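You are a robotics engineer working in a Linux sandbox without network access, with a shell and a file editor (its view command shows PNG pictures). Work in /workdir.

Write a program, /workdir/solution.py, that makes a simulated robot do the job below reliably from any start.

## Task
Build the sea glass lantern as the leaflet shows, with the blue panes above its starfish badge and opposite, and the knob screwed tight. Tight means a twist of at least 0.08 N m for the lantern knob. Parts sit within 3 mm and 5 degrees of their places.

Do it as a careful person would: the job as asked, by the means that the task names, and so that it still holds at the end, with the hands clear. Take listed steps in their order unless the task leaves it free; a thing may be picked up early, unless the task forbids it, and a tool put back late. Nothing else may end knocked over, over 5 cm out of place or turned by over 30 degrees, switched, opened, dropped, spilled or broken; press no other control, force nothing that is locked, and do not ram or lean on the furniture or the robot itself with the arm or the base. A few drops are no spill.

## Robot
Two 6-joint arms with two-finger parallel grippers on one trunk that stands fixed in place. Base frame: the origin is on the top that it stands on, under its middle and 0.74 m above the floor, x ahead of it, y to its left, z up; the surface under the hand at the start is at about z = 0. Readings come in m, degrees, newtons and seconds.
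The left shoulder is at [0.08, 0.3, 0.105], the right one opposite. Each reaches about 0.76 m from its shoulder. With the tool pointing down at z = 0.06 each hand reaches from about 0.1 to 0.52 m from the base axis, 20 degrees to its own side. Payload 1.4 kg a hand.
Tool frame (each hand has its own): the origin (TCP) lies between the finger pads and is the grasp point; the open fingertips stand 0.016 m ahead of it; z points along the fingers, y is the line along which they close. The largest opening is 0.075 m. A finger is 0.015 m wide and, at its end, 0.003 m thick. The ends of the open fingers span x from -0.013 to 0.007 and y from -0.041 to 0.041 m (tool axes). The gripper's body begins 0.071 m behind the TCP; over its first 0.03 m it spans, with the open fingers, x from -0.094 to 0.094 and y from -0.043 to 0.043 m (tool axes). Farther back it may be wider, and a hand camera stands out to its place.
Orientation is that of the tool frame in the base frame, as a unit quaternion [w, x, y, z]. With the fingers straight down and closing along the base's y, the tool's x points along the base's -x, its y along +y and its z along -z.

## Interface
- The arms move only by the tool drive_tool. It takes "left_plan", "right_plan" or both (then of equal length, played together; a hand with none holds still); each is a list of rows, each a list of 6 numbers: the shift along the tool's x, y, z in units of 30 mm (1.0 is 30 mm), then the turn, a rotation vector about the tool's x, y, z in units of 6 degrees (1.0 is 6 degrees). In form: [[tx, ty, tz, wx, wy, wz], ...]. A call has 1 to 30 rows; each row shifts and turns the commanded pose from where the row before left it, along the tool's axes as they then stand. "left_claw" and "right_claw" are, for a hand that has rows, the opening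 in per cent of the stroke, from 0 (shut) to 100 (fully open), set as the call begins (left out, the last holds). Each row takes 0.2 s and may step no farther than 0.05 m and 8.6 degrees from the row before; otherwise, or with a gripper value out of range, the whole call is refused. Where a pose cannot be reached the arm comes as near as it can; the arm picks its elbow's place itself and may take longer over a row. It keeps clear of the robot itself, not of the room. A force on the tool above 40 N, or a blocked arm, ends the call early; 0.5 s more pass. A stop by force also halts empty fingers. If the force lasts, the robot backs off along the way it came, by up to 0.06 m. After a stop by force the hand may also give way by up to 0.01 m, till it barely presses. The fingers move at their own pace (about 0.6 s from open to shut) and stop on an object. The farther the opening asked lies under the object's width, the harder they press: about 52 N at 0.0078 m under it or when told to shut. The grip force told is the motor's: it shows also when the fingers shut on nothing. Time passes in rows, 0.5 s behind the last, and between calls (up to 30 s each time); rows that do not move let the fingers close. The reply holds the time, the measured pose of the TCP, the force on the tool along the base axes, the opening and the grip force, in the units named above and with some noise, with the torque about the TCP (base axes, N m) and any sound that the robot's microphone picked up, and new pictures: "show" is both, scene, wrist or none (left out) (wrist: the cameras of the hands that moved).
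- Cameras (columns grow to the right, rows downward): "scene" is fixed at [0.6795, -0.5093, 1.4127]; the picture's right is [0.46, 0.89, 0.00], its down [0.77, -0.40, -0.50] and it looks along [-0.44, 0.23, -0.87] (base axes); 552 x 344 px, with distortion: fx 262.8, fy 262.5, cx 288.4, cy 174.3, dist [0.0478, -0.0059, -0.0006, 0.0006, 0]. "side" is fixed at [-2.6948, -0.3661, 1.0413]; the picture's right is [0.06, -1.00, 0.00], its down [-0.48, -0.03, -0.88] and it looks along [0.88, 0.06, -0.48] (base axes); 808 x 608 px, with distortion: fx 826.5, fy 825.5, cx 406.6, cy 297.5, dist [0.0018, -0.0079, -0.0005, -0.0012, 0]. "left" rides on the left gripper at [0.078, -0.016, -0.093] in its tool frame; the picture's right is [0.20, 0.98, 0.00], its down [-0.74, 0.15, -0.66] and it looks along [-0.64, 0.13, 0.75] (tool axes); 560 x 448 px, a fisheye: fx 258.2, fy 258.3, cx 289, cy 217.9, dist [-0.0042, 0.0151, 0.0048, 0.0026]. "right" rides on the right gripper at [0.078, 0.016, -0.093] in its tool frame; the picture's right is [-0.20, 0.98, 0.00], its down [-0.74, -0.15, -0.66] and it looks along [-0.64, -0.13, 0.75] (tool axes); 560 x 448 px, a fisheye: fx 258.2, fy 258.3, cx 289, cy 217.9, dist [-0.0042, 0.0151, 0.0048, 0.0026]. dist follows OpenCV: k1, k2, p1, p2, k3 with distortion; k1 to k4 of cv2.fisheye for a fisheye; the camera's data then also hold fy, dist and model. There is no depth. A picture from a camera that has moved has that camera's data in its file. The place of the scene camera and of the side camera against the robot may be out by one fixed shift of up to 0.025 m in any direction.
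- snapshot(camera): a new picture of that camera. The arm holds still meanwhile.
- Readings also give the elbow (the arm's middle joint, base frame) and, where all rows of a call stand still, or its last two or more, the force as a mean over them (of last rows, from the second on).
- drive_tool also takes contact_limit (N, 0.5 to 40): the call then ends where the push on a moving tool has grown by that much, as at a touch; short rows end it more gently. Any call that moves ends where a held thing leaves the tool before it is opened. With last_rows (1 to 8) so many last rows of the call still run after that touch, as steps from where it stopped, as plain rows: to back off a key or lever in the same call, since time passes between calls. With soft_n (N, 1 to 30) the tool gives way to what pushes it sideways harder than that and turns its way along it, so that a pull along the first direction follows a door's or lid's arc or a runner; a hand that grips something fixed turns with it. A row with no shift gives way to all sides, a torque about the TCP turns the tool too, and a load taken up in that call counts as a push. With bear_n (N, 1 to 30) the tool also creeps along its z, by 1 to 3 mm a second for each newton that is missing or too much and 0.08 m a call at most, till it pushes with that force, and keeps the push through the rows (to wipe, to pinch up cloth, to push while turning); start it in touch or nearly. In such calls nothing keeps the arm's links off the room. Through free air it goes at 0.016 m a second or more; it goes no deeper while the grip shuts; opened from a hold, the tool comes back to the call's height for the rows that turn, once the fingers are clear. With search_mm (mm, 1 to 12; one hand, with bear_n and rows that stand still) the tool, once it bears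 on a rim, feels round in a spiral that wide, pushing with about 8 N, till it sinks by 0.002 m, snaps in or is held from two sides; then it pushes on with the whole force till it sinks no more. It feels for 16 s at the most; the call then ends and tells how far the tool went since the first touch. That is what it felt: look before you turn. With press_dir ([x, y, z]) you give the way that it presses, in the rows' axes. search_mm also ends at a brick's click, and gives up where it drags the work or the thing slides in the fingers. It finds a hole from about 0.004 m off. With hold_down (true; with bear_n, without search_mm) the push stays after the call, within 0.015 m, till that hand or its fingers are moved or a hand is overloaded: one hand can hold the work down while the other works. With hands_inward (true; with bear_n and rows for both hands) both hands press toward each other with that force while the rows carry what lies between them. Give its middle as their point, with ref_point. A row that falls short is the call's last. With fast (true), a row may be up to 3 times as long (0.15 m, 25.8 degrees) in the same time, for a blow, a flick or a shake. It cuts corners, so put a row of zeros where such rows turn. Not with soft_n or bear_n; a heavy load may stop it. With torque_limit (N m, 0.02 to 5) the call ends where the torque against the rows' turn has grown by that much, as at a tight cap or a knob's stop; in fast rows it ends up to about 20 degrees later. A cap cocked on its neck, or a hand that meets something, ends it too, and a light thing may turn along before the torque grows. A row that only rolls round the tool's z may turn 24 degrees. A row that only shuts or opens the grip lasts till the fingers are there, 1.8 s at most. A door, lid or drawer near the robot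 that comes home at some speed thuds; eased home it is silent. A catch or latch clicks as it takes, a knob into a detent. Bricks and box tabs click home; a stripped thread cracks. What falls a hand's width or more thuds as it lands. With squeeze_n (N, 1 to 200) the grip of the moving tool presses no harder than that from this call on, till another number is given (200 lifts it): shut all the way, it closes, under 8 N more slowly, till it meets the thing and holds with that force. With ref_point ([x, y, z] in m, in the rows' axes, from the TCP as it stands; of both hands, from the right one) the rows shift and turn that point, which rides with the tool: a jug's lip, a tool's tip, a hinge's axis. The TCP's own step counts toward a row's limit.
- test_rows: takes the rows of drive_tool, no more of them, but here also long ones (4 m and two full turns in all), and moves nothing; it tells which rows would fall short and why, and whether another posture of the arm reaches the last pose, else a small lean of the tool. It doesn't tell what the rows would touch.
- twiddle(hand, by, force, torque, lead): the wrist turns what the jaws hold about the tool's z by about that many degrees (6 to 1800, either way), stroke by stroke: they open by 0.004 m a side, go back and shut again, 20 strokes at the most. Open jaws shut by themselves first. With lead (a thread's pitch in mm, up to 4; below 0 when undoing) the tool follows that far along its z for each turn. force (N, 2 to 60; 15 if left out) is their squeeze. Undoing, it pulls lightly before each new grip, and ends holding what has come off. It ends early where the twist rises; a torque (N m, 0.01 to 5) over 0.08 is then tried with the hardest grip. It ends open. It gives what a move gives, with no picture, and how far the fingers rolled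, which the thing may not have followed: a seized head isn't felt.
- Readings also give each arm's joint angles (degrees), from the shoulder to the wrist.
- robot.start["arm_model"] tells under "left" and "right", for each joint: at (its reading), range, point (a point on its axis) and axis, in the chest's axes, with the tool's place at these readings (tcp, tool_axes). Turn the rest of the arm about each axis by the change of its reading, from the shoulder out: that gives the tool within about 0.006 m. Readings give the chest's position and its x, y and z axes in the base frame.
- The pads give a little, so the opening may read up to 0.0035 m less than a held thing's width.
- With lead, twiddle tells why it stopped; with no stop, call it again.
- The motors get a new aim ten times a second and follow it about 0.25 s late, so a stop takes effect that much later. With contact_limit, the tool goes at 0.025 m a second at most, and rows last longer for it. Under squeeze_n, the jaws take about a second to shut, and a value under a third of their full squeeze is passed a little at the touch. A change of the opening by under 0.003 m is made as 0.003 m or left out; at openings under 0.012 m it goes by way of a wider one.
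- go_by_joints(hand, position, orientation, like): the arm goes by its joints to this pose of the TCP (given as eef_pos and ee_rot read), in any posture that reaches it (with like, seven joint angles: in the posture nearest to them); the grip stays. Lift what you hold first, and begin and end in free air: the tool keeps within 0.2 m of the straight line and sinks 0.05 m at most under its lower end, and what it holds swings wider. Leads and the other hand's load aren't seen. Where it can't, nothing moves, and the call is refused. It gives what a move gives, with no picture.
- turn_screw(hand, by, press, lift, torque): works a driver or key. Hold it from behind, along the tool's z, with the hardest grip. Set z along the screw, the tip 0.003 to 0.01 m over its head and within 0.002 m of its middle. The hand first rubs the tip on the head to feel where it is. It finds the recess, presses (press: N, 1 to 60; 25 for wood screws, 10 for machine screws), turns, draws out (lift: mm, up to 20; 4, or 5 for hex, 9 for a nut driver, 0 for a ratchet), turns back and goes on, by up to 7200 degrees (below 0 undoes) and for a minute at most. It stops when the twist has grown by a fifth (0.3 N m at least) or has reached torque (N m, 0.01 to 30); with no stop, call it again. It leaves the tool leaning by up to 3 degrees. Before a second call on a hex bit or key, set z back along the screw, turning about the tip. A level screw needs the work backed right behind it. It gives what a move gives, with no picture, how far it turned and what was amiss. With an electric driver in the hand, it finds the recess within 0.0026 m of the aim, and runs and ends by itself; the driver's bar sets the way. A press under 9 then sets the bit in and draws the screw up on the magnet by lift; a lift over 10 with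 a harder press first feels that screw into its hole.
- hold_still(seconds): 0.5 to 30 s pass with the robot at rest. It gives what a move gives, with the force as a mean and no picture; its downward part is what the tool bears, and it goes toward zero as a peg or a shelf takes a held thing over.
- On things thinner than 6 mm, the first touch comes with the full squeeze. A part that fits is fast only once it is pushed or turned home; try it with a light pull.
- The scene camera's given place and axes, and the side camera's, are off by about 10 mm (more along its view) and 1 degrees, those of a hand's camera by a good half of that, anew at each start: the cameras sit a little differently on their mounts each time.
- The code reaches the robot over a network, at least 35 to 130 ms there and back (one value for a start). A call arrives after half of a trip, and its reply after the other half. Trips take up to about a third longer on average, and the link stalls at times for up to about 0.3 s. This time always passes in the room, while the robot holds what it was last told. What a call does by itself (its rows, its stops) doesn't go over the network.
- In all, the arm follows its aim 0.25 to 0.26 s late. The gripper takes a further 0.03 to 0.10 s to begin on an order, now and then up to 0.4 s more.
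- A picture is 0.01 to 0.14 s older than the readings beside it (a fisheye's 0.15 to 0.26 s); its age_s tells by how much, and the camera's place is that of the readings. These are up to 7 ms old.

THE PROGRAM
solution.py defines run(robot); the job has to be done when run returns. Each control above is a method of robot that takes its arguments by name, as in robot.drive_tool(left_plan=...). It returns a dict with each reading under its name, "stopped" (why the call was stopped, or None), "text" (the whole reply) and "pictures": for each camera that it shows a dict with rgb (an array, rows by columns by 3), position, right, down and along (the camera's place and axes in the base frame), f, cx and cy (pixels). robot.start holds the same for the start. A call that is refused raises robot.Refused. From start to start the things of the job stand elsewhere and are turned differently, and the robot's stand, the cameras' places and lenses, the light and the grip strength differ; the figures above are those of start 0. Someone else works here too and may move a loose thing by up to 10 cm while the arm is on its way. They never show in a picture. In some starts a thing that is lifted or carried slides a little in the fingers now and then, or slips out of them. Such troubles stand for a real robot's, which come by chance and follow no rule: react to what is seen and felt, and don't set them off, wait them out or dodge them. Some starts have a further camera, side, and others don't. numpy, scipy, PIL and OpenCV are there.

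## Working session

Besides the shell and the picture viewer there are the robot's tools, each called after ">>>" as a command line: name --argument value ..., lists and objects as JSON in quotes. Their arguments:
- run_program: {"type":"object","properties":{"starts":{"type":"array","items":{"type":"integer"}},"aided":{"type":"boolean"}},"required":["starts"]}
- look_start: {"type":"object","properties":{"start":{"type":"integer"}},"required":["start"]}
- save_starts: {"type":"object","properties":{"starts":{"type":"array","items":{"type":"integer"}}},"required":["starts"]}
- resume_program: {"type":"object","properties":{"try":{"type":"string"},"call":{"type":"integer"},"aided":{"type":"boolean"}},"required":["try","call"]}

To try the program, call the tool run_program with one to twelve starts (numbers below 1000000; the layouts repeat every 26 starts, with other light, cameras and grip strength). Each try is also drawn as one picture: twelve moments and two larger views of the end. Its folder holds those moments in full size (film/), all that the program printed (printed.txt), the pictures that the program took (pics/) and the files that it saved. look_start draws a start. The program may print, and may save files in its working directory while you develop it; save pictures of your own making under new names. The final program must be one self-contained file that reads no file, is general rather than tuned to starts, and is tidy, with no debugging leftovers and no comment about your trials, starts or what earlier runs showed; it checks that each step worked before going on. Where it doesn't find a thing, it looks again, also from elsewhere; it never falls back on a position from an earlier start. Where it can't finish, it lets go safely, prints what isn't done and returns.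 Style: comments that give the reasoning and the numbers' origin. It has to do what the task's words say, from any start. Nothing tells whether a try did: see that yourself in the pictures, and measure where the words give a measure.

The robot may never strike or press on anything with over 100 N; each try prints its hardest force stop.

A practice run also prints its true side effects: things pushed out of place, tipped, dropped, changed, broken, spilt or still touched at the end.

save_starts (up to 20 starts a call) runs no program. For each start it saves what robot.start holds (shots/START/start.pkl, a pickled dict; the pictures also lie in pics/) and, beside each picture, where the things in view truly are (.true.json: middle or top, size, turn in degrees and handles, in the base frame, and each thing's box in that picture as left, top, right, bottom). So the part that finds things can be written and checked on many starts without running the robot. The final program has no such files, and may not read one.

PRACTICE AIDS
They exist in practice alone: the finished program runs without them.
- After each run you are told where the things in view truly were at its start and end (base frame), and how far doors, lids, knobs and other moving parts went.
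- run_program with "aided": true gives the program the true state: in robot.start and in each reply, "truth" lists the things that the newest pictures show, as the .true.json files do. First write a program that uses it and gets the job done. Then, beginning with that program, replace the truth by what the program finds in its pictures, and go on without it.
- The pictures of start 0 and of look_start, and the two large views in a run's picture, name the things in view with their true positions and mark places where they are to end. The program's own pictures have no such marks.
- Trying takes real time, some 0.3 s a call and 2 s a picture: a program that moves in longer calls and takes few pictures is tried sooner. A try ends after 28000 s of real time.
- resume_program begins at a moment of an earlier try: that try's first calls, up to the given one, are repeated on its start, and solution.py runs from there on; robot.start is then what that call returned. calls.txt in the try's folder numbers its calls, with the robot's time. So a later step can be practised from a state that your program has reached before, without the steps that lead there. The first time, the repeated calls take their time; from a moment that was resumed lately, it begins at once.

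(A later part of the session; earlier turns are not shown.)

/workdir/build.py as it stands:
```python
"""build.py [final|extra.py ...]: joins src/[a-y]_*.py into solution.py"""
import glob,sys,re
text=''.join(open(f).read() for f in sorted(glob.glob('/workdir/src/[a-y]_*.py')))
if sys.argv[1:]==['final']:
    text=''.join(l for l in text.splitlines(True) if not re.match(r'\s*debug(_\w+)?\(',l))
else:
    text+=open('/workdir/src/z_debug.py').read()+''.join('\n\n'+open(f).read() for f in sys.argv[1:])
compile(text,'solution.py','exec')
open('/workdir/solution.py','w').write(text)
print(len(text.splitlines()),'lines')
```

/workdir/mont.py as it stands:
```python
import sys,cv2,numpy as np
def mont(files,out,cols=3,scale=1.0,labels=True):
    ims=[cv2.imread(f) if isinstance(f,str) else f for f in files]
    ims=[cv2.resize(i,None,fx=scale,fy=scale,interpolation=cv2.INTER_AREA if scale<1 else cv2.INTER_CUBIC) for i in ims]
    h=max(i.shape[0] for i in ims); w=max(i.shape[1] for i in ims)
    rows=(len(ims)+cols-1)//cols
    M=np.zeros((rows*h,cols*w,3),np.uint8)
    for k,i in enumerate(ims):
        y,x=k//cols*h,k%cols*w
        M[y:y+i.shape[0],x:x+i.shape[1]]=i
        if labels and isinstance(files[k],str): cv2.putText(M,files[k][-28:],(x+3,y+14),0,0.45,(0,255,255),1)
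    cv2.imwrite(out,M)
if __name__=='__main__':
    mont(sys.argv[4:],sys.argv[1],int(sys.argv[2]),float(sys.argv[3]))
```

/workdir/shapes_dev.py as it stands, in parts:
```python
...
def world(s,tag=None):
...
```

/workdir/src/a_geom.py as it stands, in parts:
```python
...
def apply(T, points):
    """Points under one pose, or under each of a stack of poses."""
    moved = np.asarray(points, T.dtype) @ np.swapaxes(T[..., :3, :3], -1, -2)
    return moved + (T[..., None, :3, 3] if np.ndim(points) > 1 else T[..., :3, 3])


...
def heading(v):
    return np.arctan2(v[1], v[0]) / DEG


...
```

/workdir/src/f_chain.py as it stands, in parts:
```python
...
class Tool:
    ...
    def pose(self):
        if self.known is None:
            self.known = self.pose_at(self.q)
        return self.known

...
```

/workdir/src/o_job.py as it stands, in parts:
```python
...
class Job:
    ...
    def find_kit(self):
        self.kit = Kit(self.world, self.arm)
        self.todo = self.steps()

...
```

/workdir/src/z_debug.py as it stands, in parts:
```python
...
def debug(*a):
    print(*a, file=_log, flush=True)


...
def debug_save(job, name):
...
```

View /tmp/m.jpg

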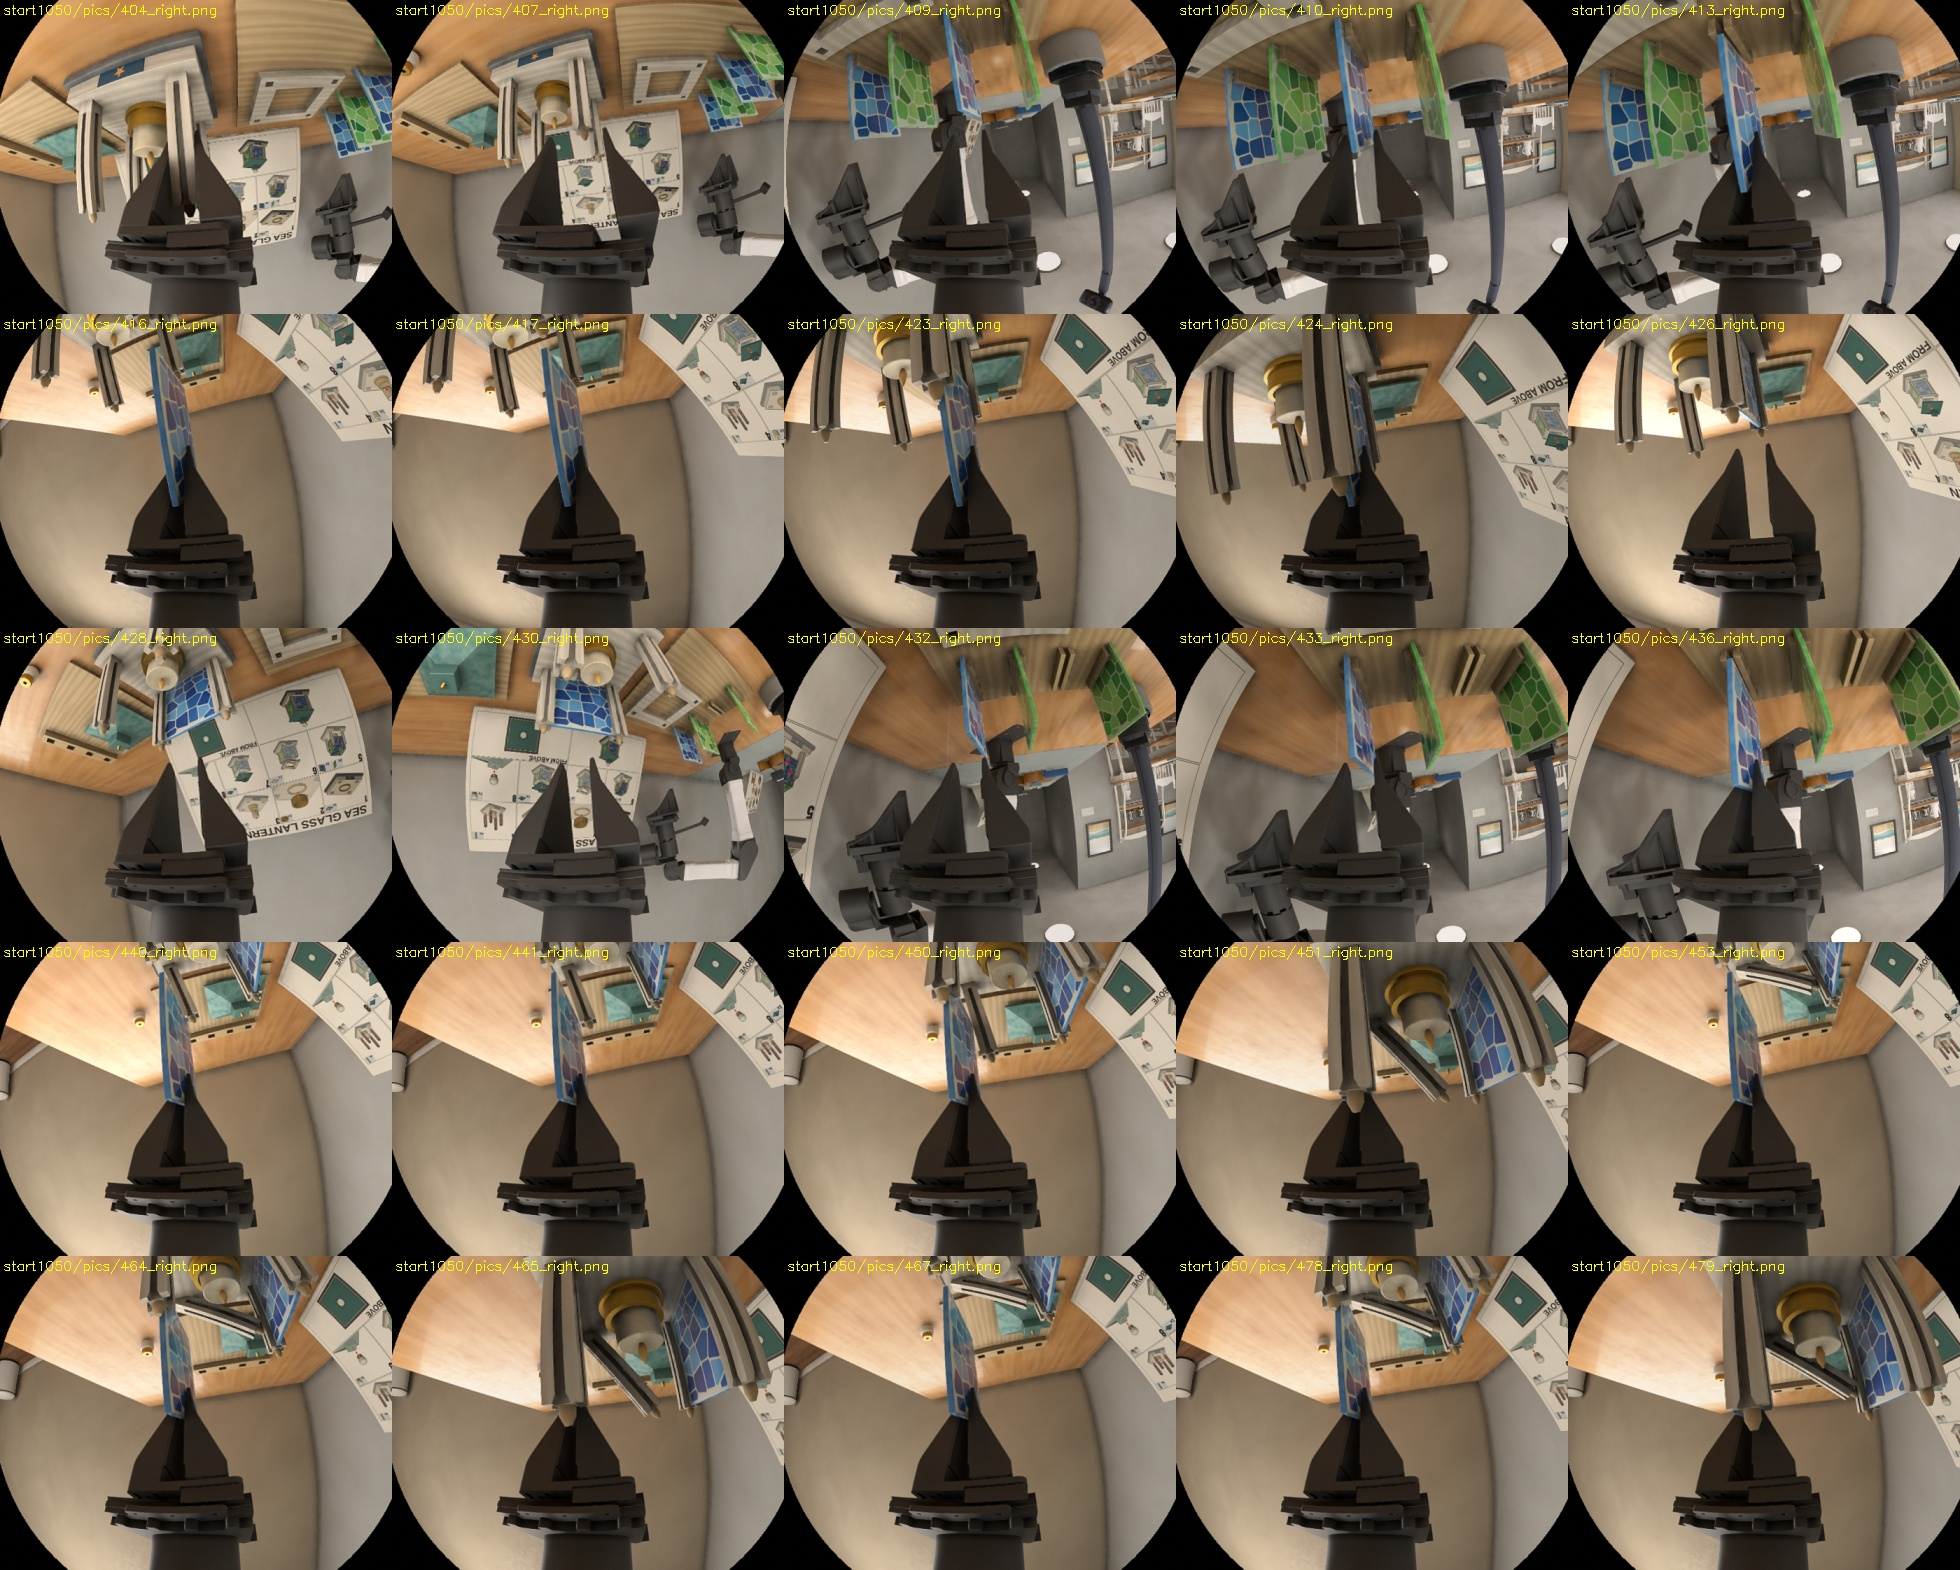

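View /tmp/n.jpg

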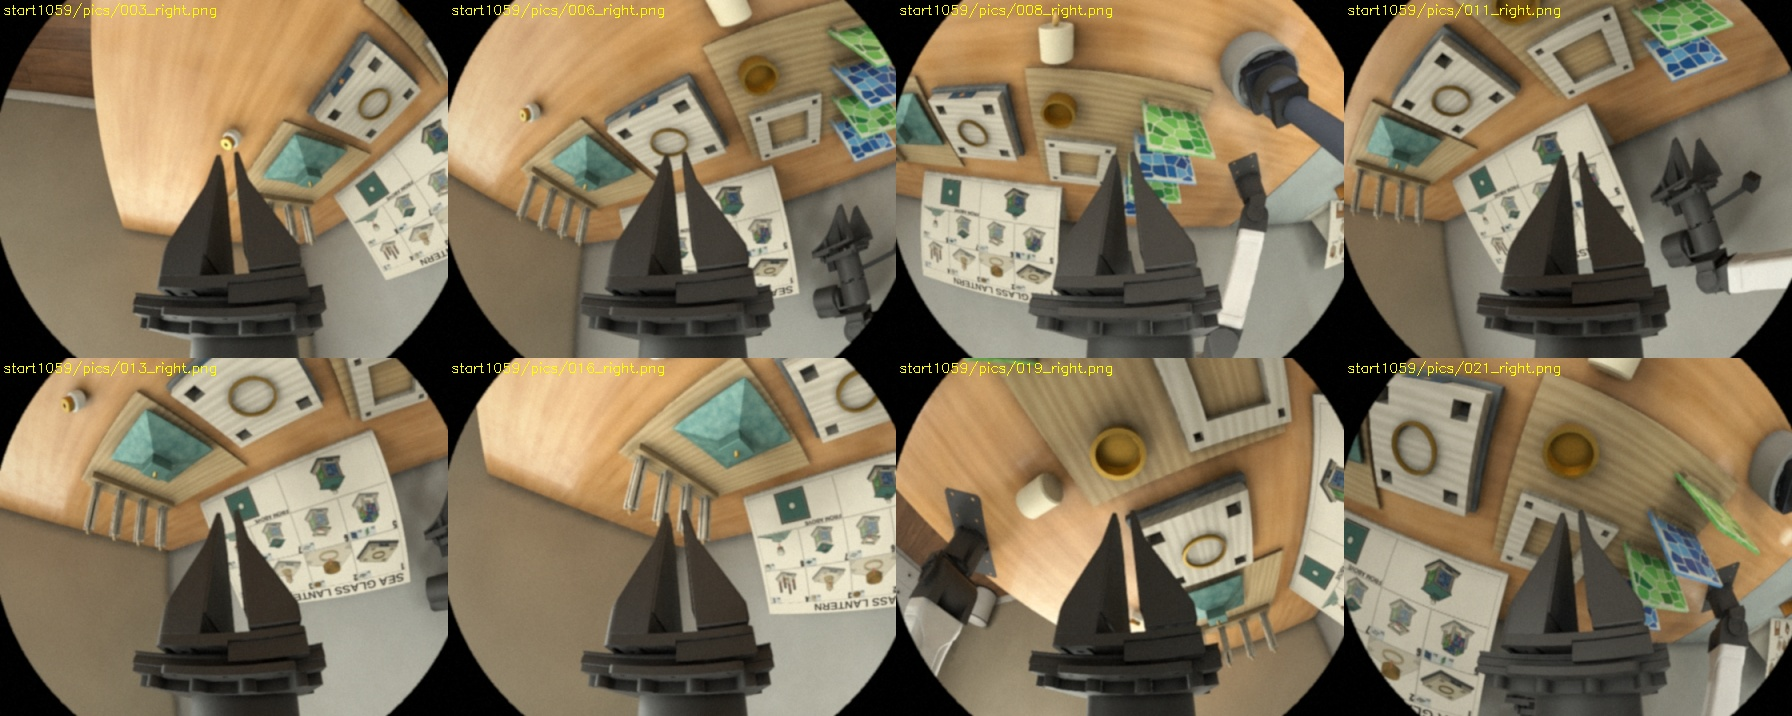

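```bash
cd /workdir && P=runs/034_start1050/pics; python mont.py /tmp/m.jpg 6 0.6 $P/{263,265,267,272,274,276,277,282,284,285,291,292,300,301,308,316,323,325,327,328,332,334,335,342,346,354,361,364,371,373,375,376,383,389,391,393}_right.png; cat > exp/x16.py <<'E'
def run(robot):
    job = Job(robot)
    try:
        job.find_kit()
        debug_save(job, "0")
        for t in job.world.things:
            debug("FOUND", t.name, apply(t.pose(), t.shape.middle).round(3).tolist(), "%.0f" % heading(t.pose()[:3, 0]))
    except Exception as trouble:
        debug("GAVE UP", trouble)
E
python build.py exp/x16.py
```

```text
2770 lines
```

View /tmp/m.jpg

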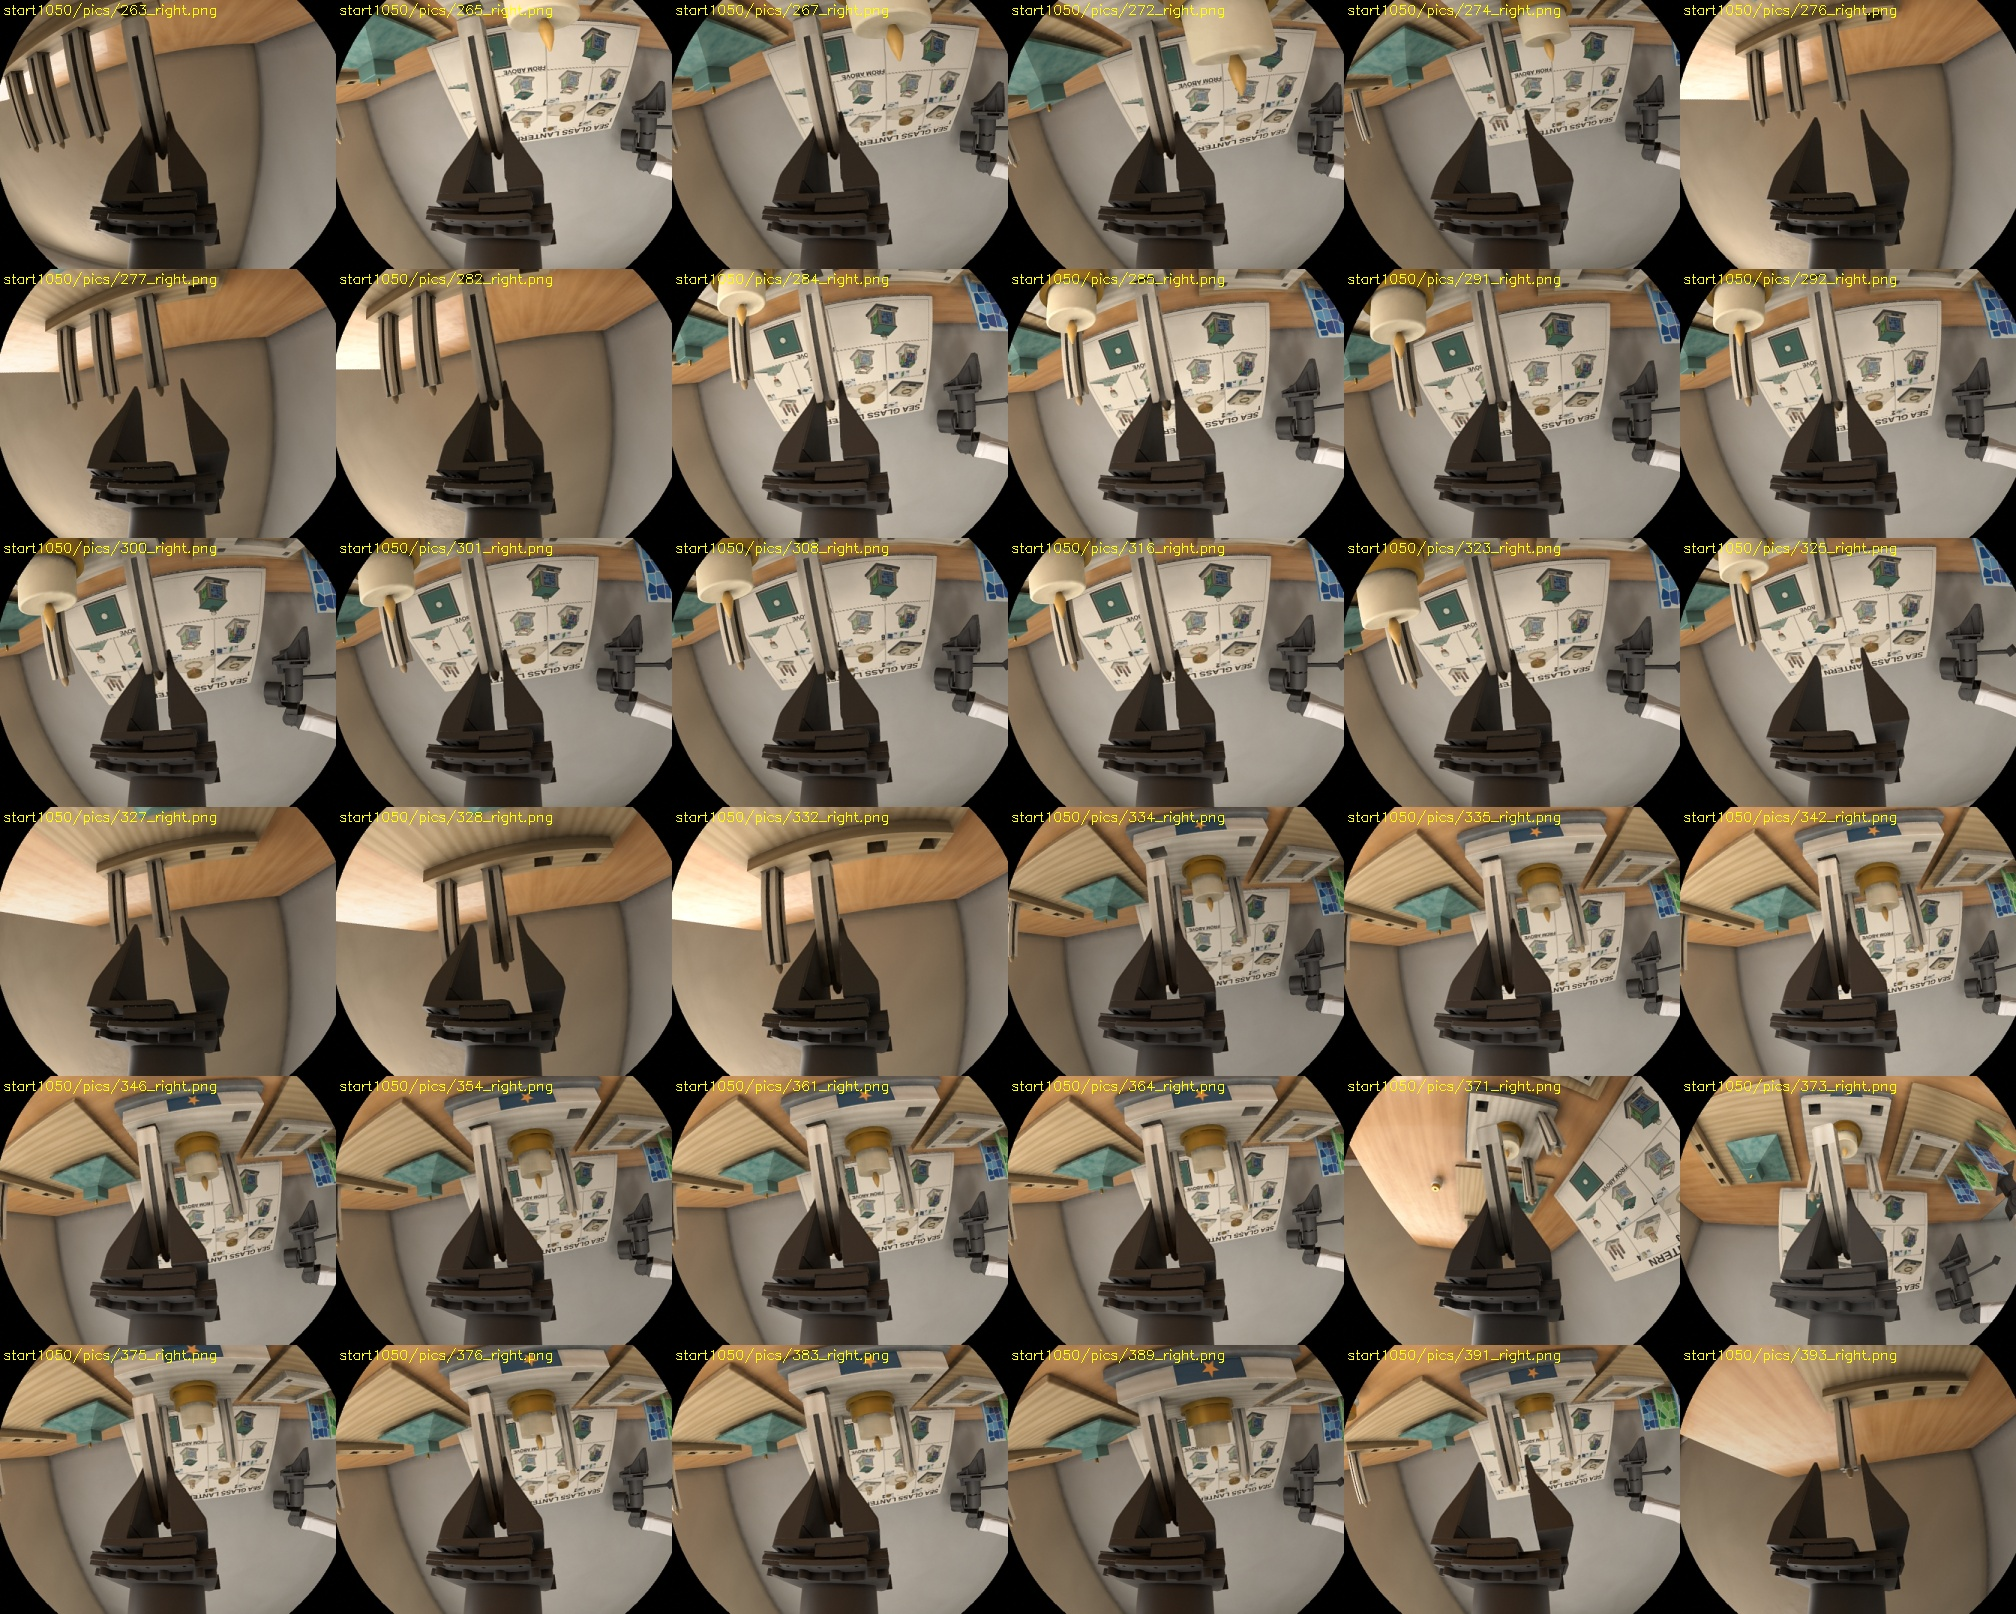

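>>> run_program --starts '[1059]'

```text
start 1059: the program ran to its end; ended at 21 s after 13 calls; force stops 0; side effects: none; picture: runs/035_start1059/film.png
truly, at the start (base frame, m): lantern post middle [0.587, -0.454, 0.069], turned -45.0 degrees; lantern post middle [0.626, -0.414, 0.069], turned -45.0 degrees; lantern post middle [0.666, -0.375, 0.069], turned -45.0 degrees; lantern post middle [0.706, -0.335, 0.069], turned -45.0 degrees; blue mosaic pane middle [0.253, 0.117, 0.055], turned -45.0 degrees; green mosaic pane middle [0.134, -0.001, 0.055], turned -45.0 degrees; green mosaic pane middle [0.214, 0.078, 0.055], turned -45.0 degrees; blue mosaic pane middle [0.174, 0.038, 0.055], turned -45.0 degrees; brass candle holder middle [0.261, -0.094, 0.019], turned -131.0 degrees; battery candle middle [0.185, -0.172, 0.019], turned -43.0 degrees; lantern top frame middle [0.329, 0.013, 0.013], turned 133.0 degrees; lantern roof middle [0.516, -0.307, 0.039], turned 136.0 degrees; lantern knob middle [0.394, -0.408, 0.016], turned -12.0 degrees; lantern base middle [0.398, -0.175, 0.019], turned -45.0 degrees; lantern post board middle [0.578, -0.327, 0.012], turned -45.0 degrees; lantern pane board middle [0.246, 0.006, 0.011], turned -45.0 degrees
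truly, at the end (base frame, m): lantern post middle [0.587, -0.454, 0.069], turned -45.0 degrees; lantern post middle [0.626, -0.414, 0.069], turned -45.0 degrees; lantern post middle [0.666, -0.375, 0.069], turned -45.0 degrees; lantern post middle [0.706, -0.335, 0.069], turned -45.0 degrees; blue mosaic pane middle [0.253, 0.117, 0.055], turned -45.0 degrees; green mosaic pane middle [0.134, -0.001, 0.055], turned -45.0 degrees; green mosaic pane middle [0.214, 0.078, 0.055], turned -45.0 degrees; blue mosaic pane middle [0.174, 0.038, 0.055], turned -45.0 degrees; battery candle middle [0.185, -0.172, 0.019], turned -43.0 degrees; lantern top frame middle [0.329, 0.013, 0.013], turned 133.0 degrees; lantern roof middle [0.516, -0.307, 0.039], turned 136.0 degrees; lantern knob middle [0.394, -0.408, 0.016], turned -12.0 degrees; lantern post board middle [0.578, -0.327, 0.012], turned -45.0 degrees; lantern base middle [0.398, -0.175, 0.019], turned -45.0 degrees; lantern pane board middle [0.246, 0.006, 0.011], turned -45.0 degrees; lantern leaflet middle [0.65, -0.028, 0.133], turned -46.0 degrees
```

```bash
cd /workdir && P=runs/034_start1050/pics; python - <<'E'
import cv2
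from mont import mont
P='runs/034_start1050/pics/'
ims=[]
for n in (364,376,383,389,391,399,400,404,407,416,428,430):
    im=cv2.imread(P+'%03d_right.png'%n)[0:330,100:460]
    im=cv2.resize(im,None,fx=1.4,fy=1.4,interpolation=cv2.INTER_CUBIC); cv2.putText(im,str(n),(5,20),0,0.7,(0,255,255),2); ims.append(im)
mont(ims,'/tmp/m.jpg',4,1)
E
grep -v "^  #" runs/035_start1059/log.txt | cut -c1-150
```

```text
   L1 
   L2 
   L3 
   L4 
   L5 
   L6 
  seed [ 0.39 -0.18 -0.  ] tilt 0 colour 0.29 match 0.88 worth 2.98
  seed [0.65 0.15 0.  ] tilt 2 colour 0.14 match 0.51 worth 0.22
  seed [ 0.56  0.02 -0.01] tilt 3 colour 0.13 match 0.44 worth 0.12
  seed [ 0.74  0.22 -0.  ] tilt 1 colour 0.13 match 0.40 worth 0.07
  seed [0.69 0.18 0.01] tilt 0 colour 0.12 match 0.52 worth 0.23
  seed [ 0.78  0.25 -0.  ] tilt 1 colour 0.12 match 0.41 worth 0.10
  seed [ 0.59 -0.1   0.  ] tilt 1 colour 0.38 match 0.99 worth 4.62
  seed [0.82 0.11 0.  ] tilt 0 colour 0.35 match 0.70 worth 1.01
  seed [0.8  0.36 0.01] tilt 1 colour 0.29 match 0.76 worth 0.71
  seed [0.49 0.   0.  ] tilt 1 colour 0.27 match 0.68 worth 1.06
  seed [0.76 0.06 0.  ] tilt 1 colour 0.26 match 0.62 worth 0.53
  seed [ 0.68 -0.2   0.  ] tilt 1 colour 0.24 match 0.53 worth 0.46
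  seed [ 0.52 -0.31  0.  ] tilt 2 colour 0.35 match 0.84 worth 5.22
  seed [ 0.5  -0.28  0.  ] tilt 4 colour 0.17 match 0.42 worth 0.28
  seed [ 0.55 -0.35 -0.  ] tilt 3 colour 0.14 match 0.38 worth 0.13
  seed [ 0.45 -0.27  0.03] tilt 6 colour 0.12 match 0.36 worth 0.09
  seed [ 0.49 -0.37 -0.01] tilt 1 colour 0.09 match 0.37 worth 0.07
  seed [0.34 0.01 0.  ] tilt 1 colour 0.36 match 0.94 worth 6.84
  seed [0.3  0.05 0.  ] tilt 3 colour 0.11 match 0.37 worth 0.06
  seed [-0.01  0.02  0.  ] tilt 1 colour 0.11 match 0.24 worth 0.00
  seed [0.27 0.09 0.  ] tilt 2 colour 0.11 match 0.58 worth 0.45
  seed [0.53 0.29 0.  ] tilt 2 colour 0.10 match 0.36 worth 0.01
  seed [ 0.56  0.28 -0.  ] tilt 1 colour 0.09 match 0.28 worth 0.01
  seed [ 0.25  0.01 -0.  ] tilt 2 colour 0.32 match 0.83 worth 4.29
  seed [ 0.15  0.06 -0.  ] tilt 1 colour 0.16 match 0.57 worth 0.61
  seed [ 0.16 -0.06 -0.01] tilt 1 colour 0.14 match 0.46 worth 0.24
  seed [ 0.57 -0.35  0.01] tilt 3 colour 0.11 match 0.34 worth 0.08
  seed [ 0.24 -0.1  -0.  ] tilt 2 colour 0.11 match 0.34 worth 0.05
  seed [ 0.64 -0.41 -0.  ] tilt 2 colour 0.10 match 0.59 worth 0.68
  seed [ 0.58 -0.33 -0.  ] tilt 1 colour 0.26 match 0.81 worth 5.36
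  seed [ 0.73 -0.47  0.  ] tilt 1 colour 0.15 match 0.73 worth 2.33
  seed [ 0.24 -0.06  0.  ] tilt 1 colour 0.12 match 0.27 worth 0.01
  seed [ 0.59 -0.24  0.  ] tilt 4 colour 0.12 match 0.44 worth 0.31
  seed [ 0.68 -0.29 -0.01] tilt 3 colour 0.11 match 0.50 worth 0.48
  seed [ 0.27 -0.1   0.03] tilt 178 colour 0.33 match 0.95 worth 2.42
  seed [ 0.27 -0.1   0.01] tilt 1 colour 0.33 match 0.92 worth 3.20
  seed [ 0.26 -0.1   0.02] tilt 89 colour 0.29 match 0.67 worth 0.86
  seed [ 0.25 -0.1   0.03] tilt 90 colour 0.27 match 0.64 worth 0.72
  seed [ 0.26 -0.11  0.03] tilt 90 colour 0.27 match 0.65 worth 0.76
  seed [ 0.27 -0.1   0.03] tilt 88 colour 0.25 match 0.60 worth 0.63
  seed [ 0.21 -0.15  0.02] tilt 90 colour 0.46 match 0.96 worth 3.54
  seed [ 0.18 -0.18  0.01] tilt 79 colour 0.44 match 0.93 worth 2.98
  seed [ 0.18 -0.18  0.02] tilt 104 colour 0.39 match 0.77 worth 1.62
  seed [ 0.21 -0.17  0.02] tilt 90 colour 0.35 match 0.60 worth 0.71
  seed [ 0.18 -0.15  0.01] tilt 89 colour 0.34 match 0.56 worth 0.57
  seed [ 0.21 -0.18  0.03] tilt 89 colour 0.30 match 0.57 worth 0.51
stripe 41 flipped 8
  seed [ 0.39 -0.41  0.03] tilt 146 colour 0.28 match 0.87 worth 2.89
  seed [ 0.4  -0.42  0.03] tilt 146 colour 0.28 match 0.72 worth 1.69
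  seed [ 0.41 -0.43  0.01] tilt 92 colour 0.27 match 0.93 worth 3.15
  seed [ 0.41 -0.42  0.01] tilt 90 colour 0.25 match 0.89 worth 2.31
  seed [ 0.4  -0.42  0.01] tilt 94 colour 0.23 match 0.84 worth 2.16
blueness [0.01 0.99 0.01 0.99]
CHECKPOINT 0 call 13
FOUND base [0.403, -0.177, 0.019] -45
FOUND leaflet [0.656, -0.031, 0.133] -47
FOUND roof [0.52, -0.31, 0.039] 46
FOUND top frame [0.334, 0.011, 0.013] 43
FOUND pane board [0.253, 0.005, 0.011] -46
FOUND green pane [0.14, 0.0, 0.055] -46
FOUND blue pane [0.181, 0.039, 0.055] -46
FOUND green pane [0.22, 0.078, 0.055] -46
FOUND blue pane [0.261, 0.118, 0.055] -46
FOUND post board [0.582, -0.331, 0.012] -45
FOUND post [0.59, -0.458, 0.069] -45
FOUND post [0.63, -0.419, 0.069] -45
FOUND post [0.669, -0.379, 0.069] -45
FOUND post [0.71, -0.34, 0.069] -45
FOUND candle holder [0.266, -0.095, 0.019] -8
FOUND candle [0.19, -0.174, 0.019] -43
FOUND knob [0.401, -0.412, 0.014] -153
```

View /tmp/m.jpg

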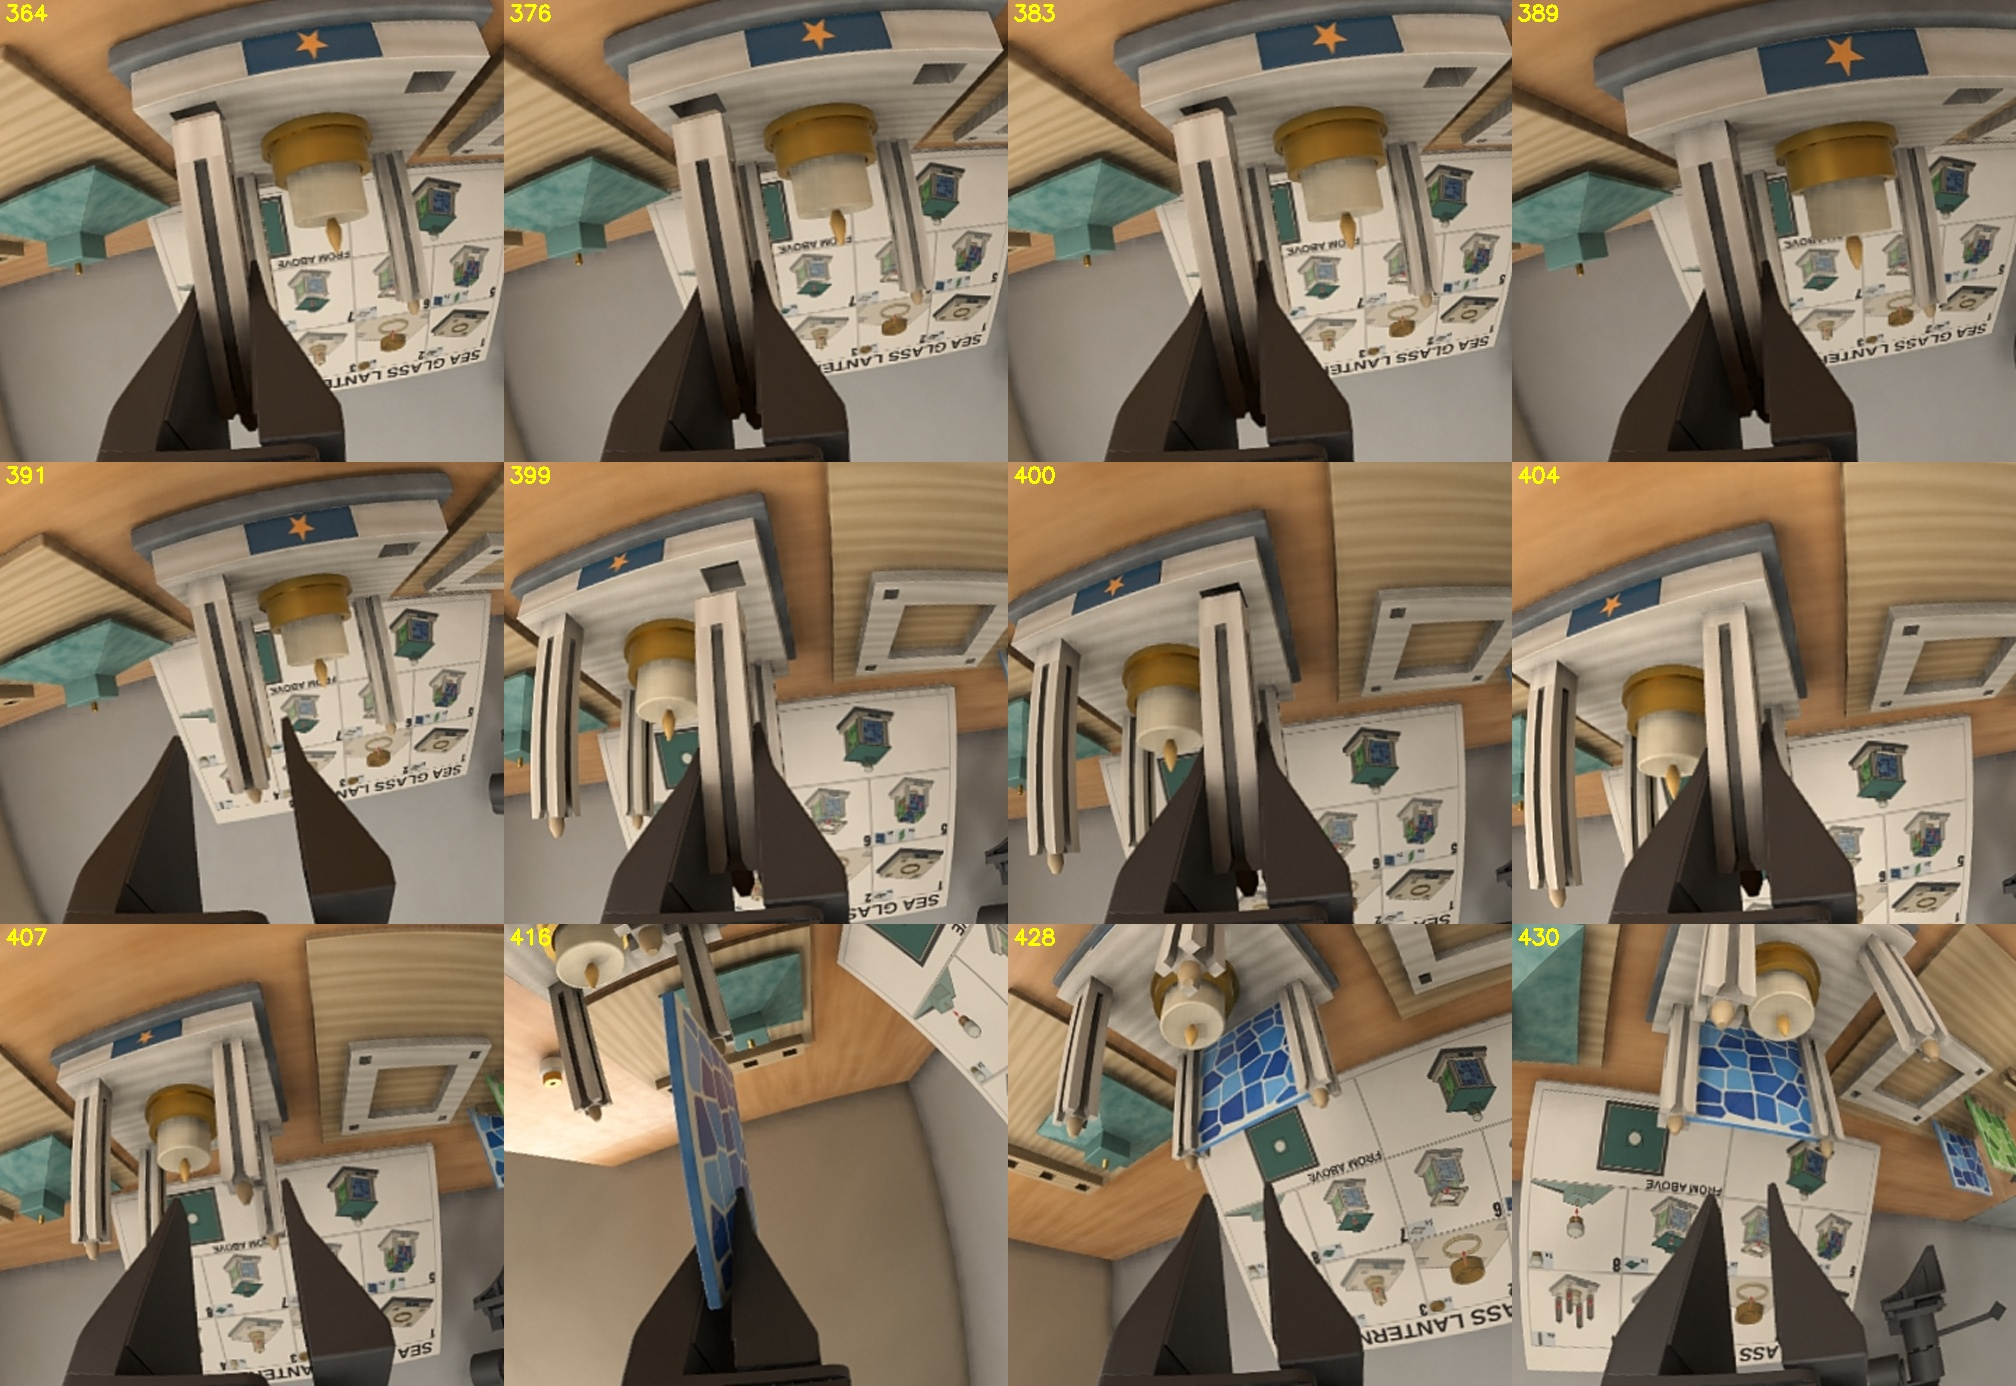

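```bash
cd /workdir && P=runs/034_start1059/pics; python mont.py /tmp/n.jpg 4 0.8 $P/{188,195,197,199,201,203,206,208,210,212,214,216,219,221,223,225}_right.png; python - <<'E'
import cv2
from mont import mont
P='runs/034_start1050/pics/'
ims=[]
for n in (424,426,428,440,441,450,451,453):
    im=cv2.imread(P+'%03d_right.png'%n)[0:250,110:440]
    im=cv2.resize(im,None,fx=1.5,fy=1.5,interpolation=cv2.INTER_CUBIC); cv2.putText(im,str(n),(5,20),0,0.7,(0,255,255),2); ims.append(im)
mont(ims,'/tmp/m.jpg',4,1)
E
```

```text
(no output)
```

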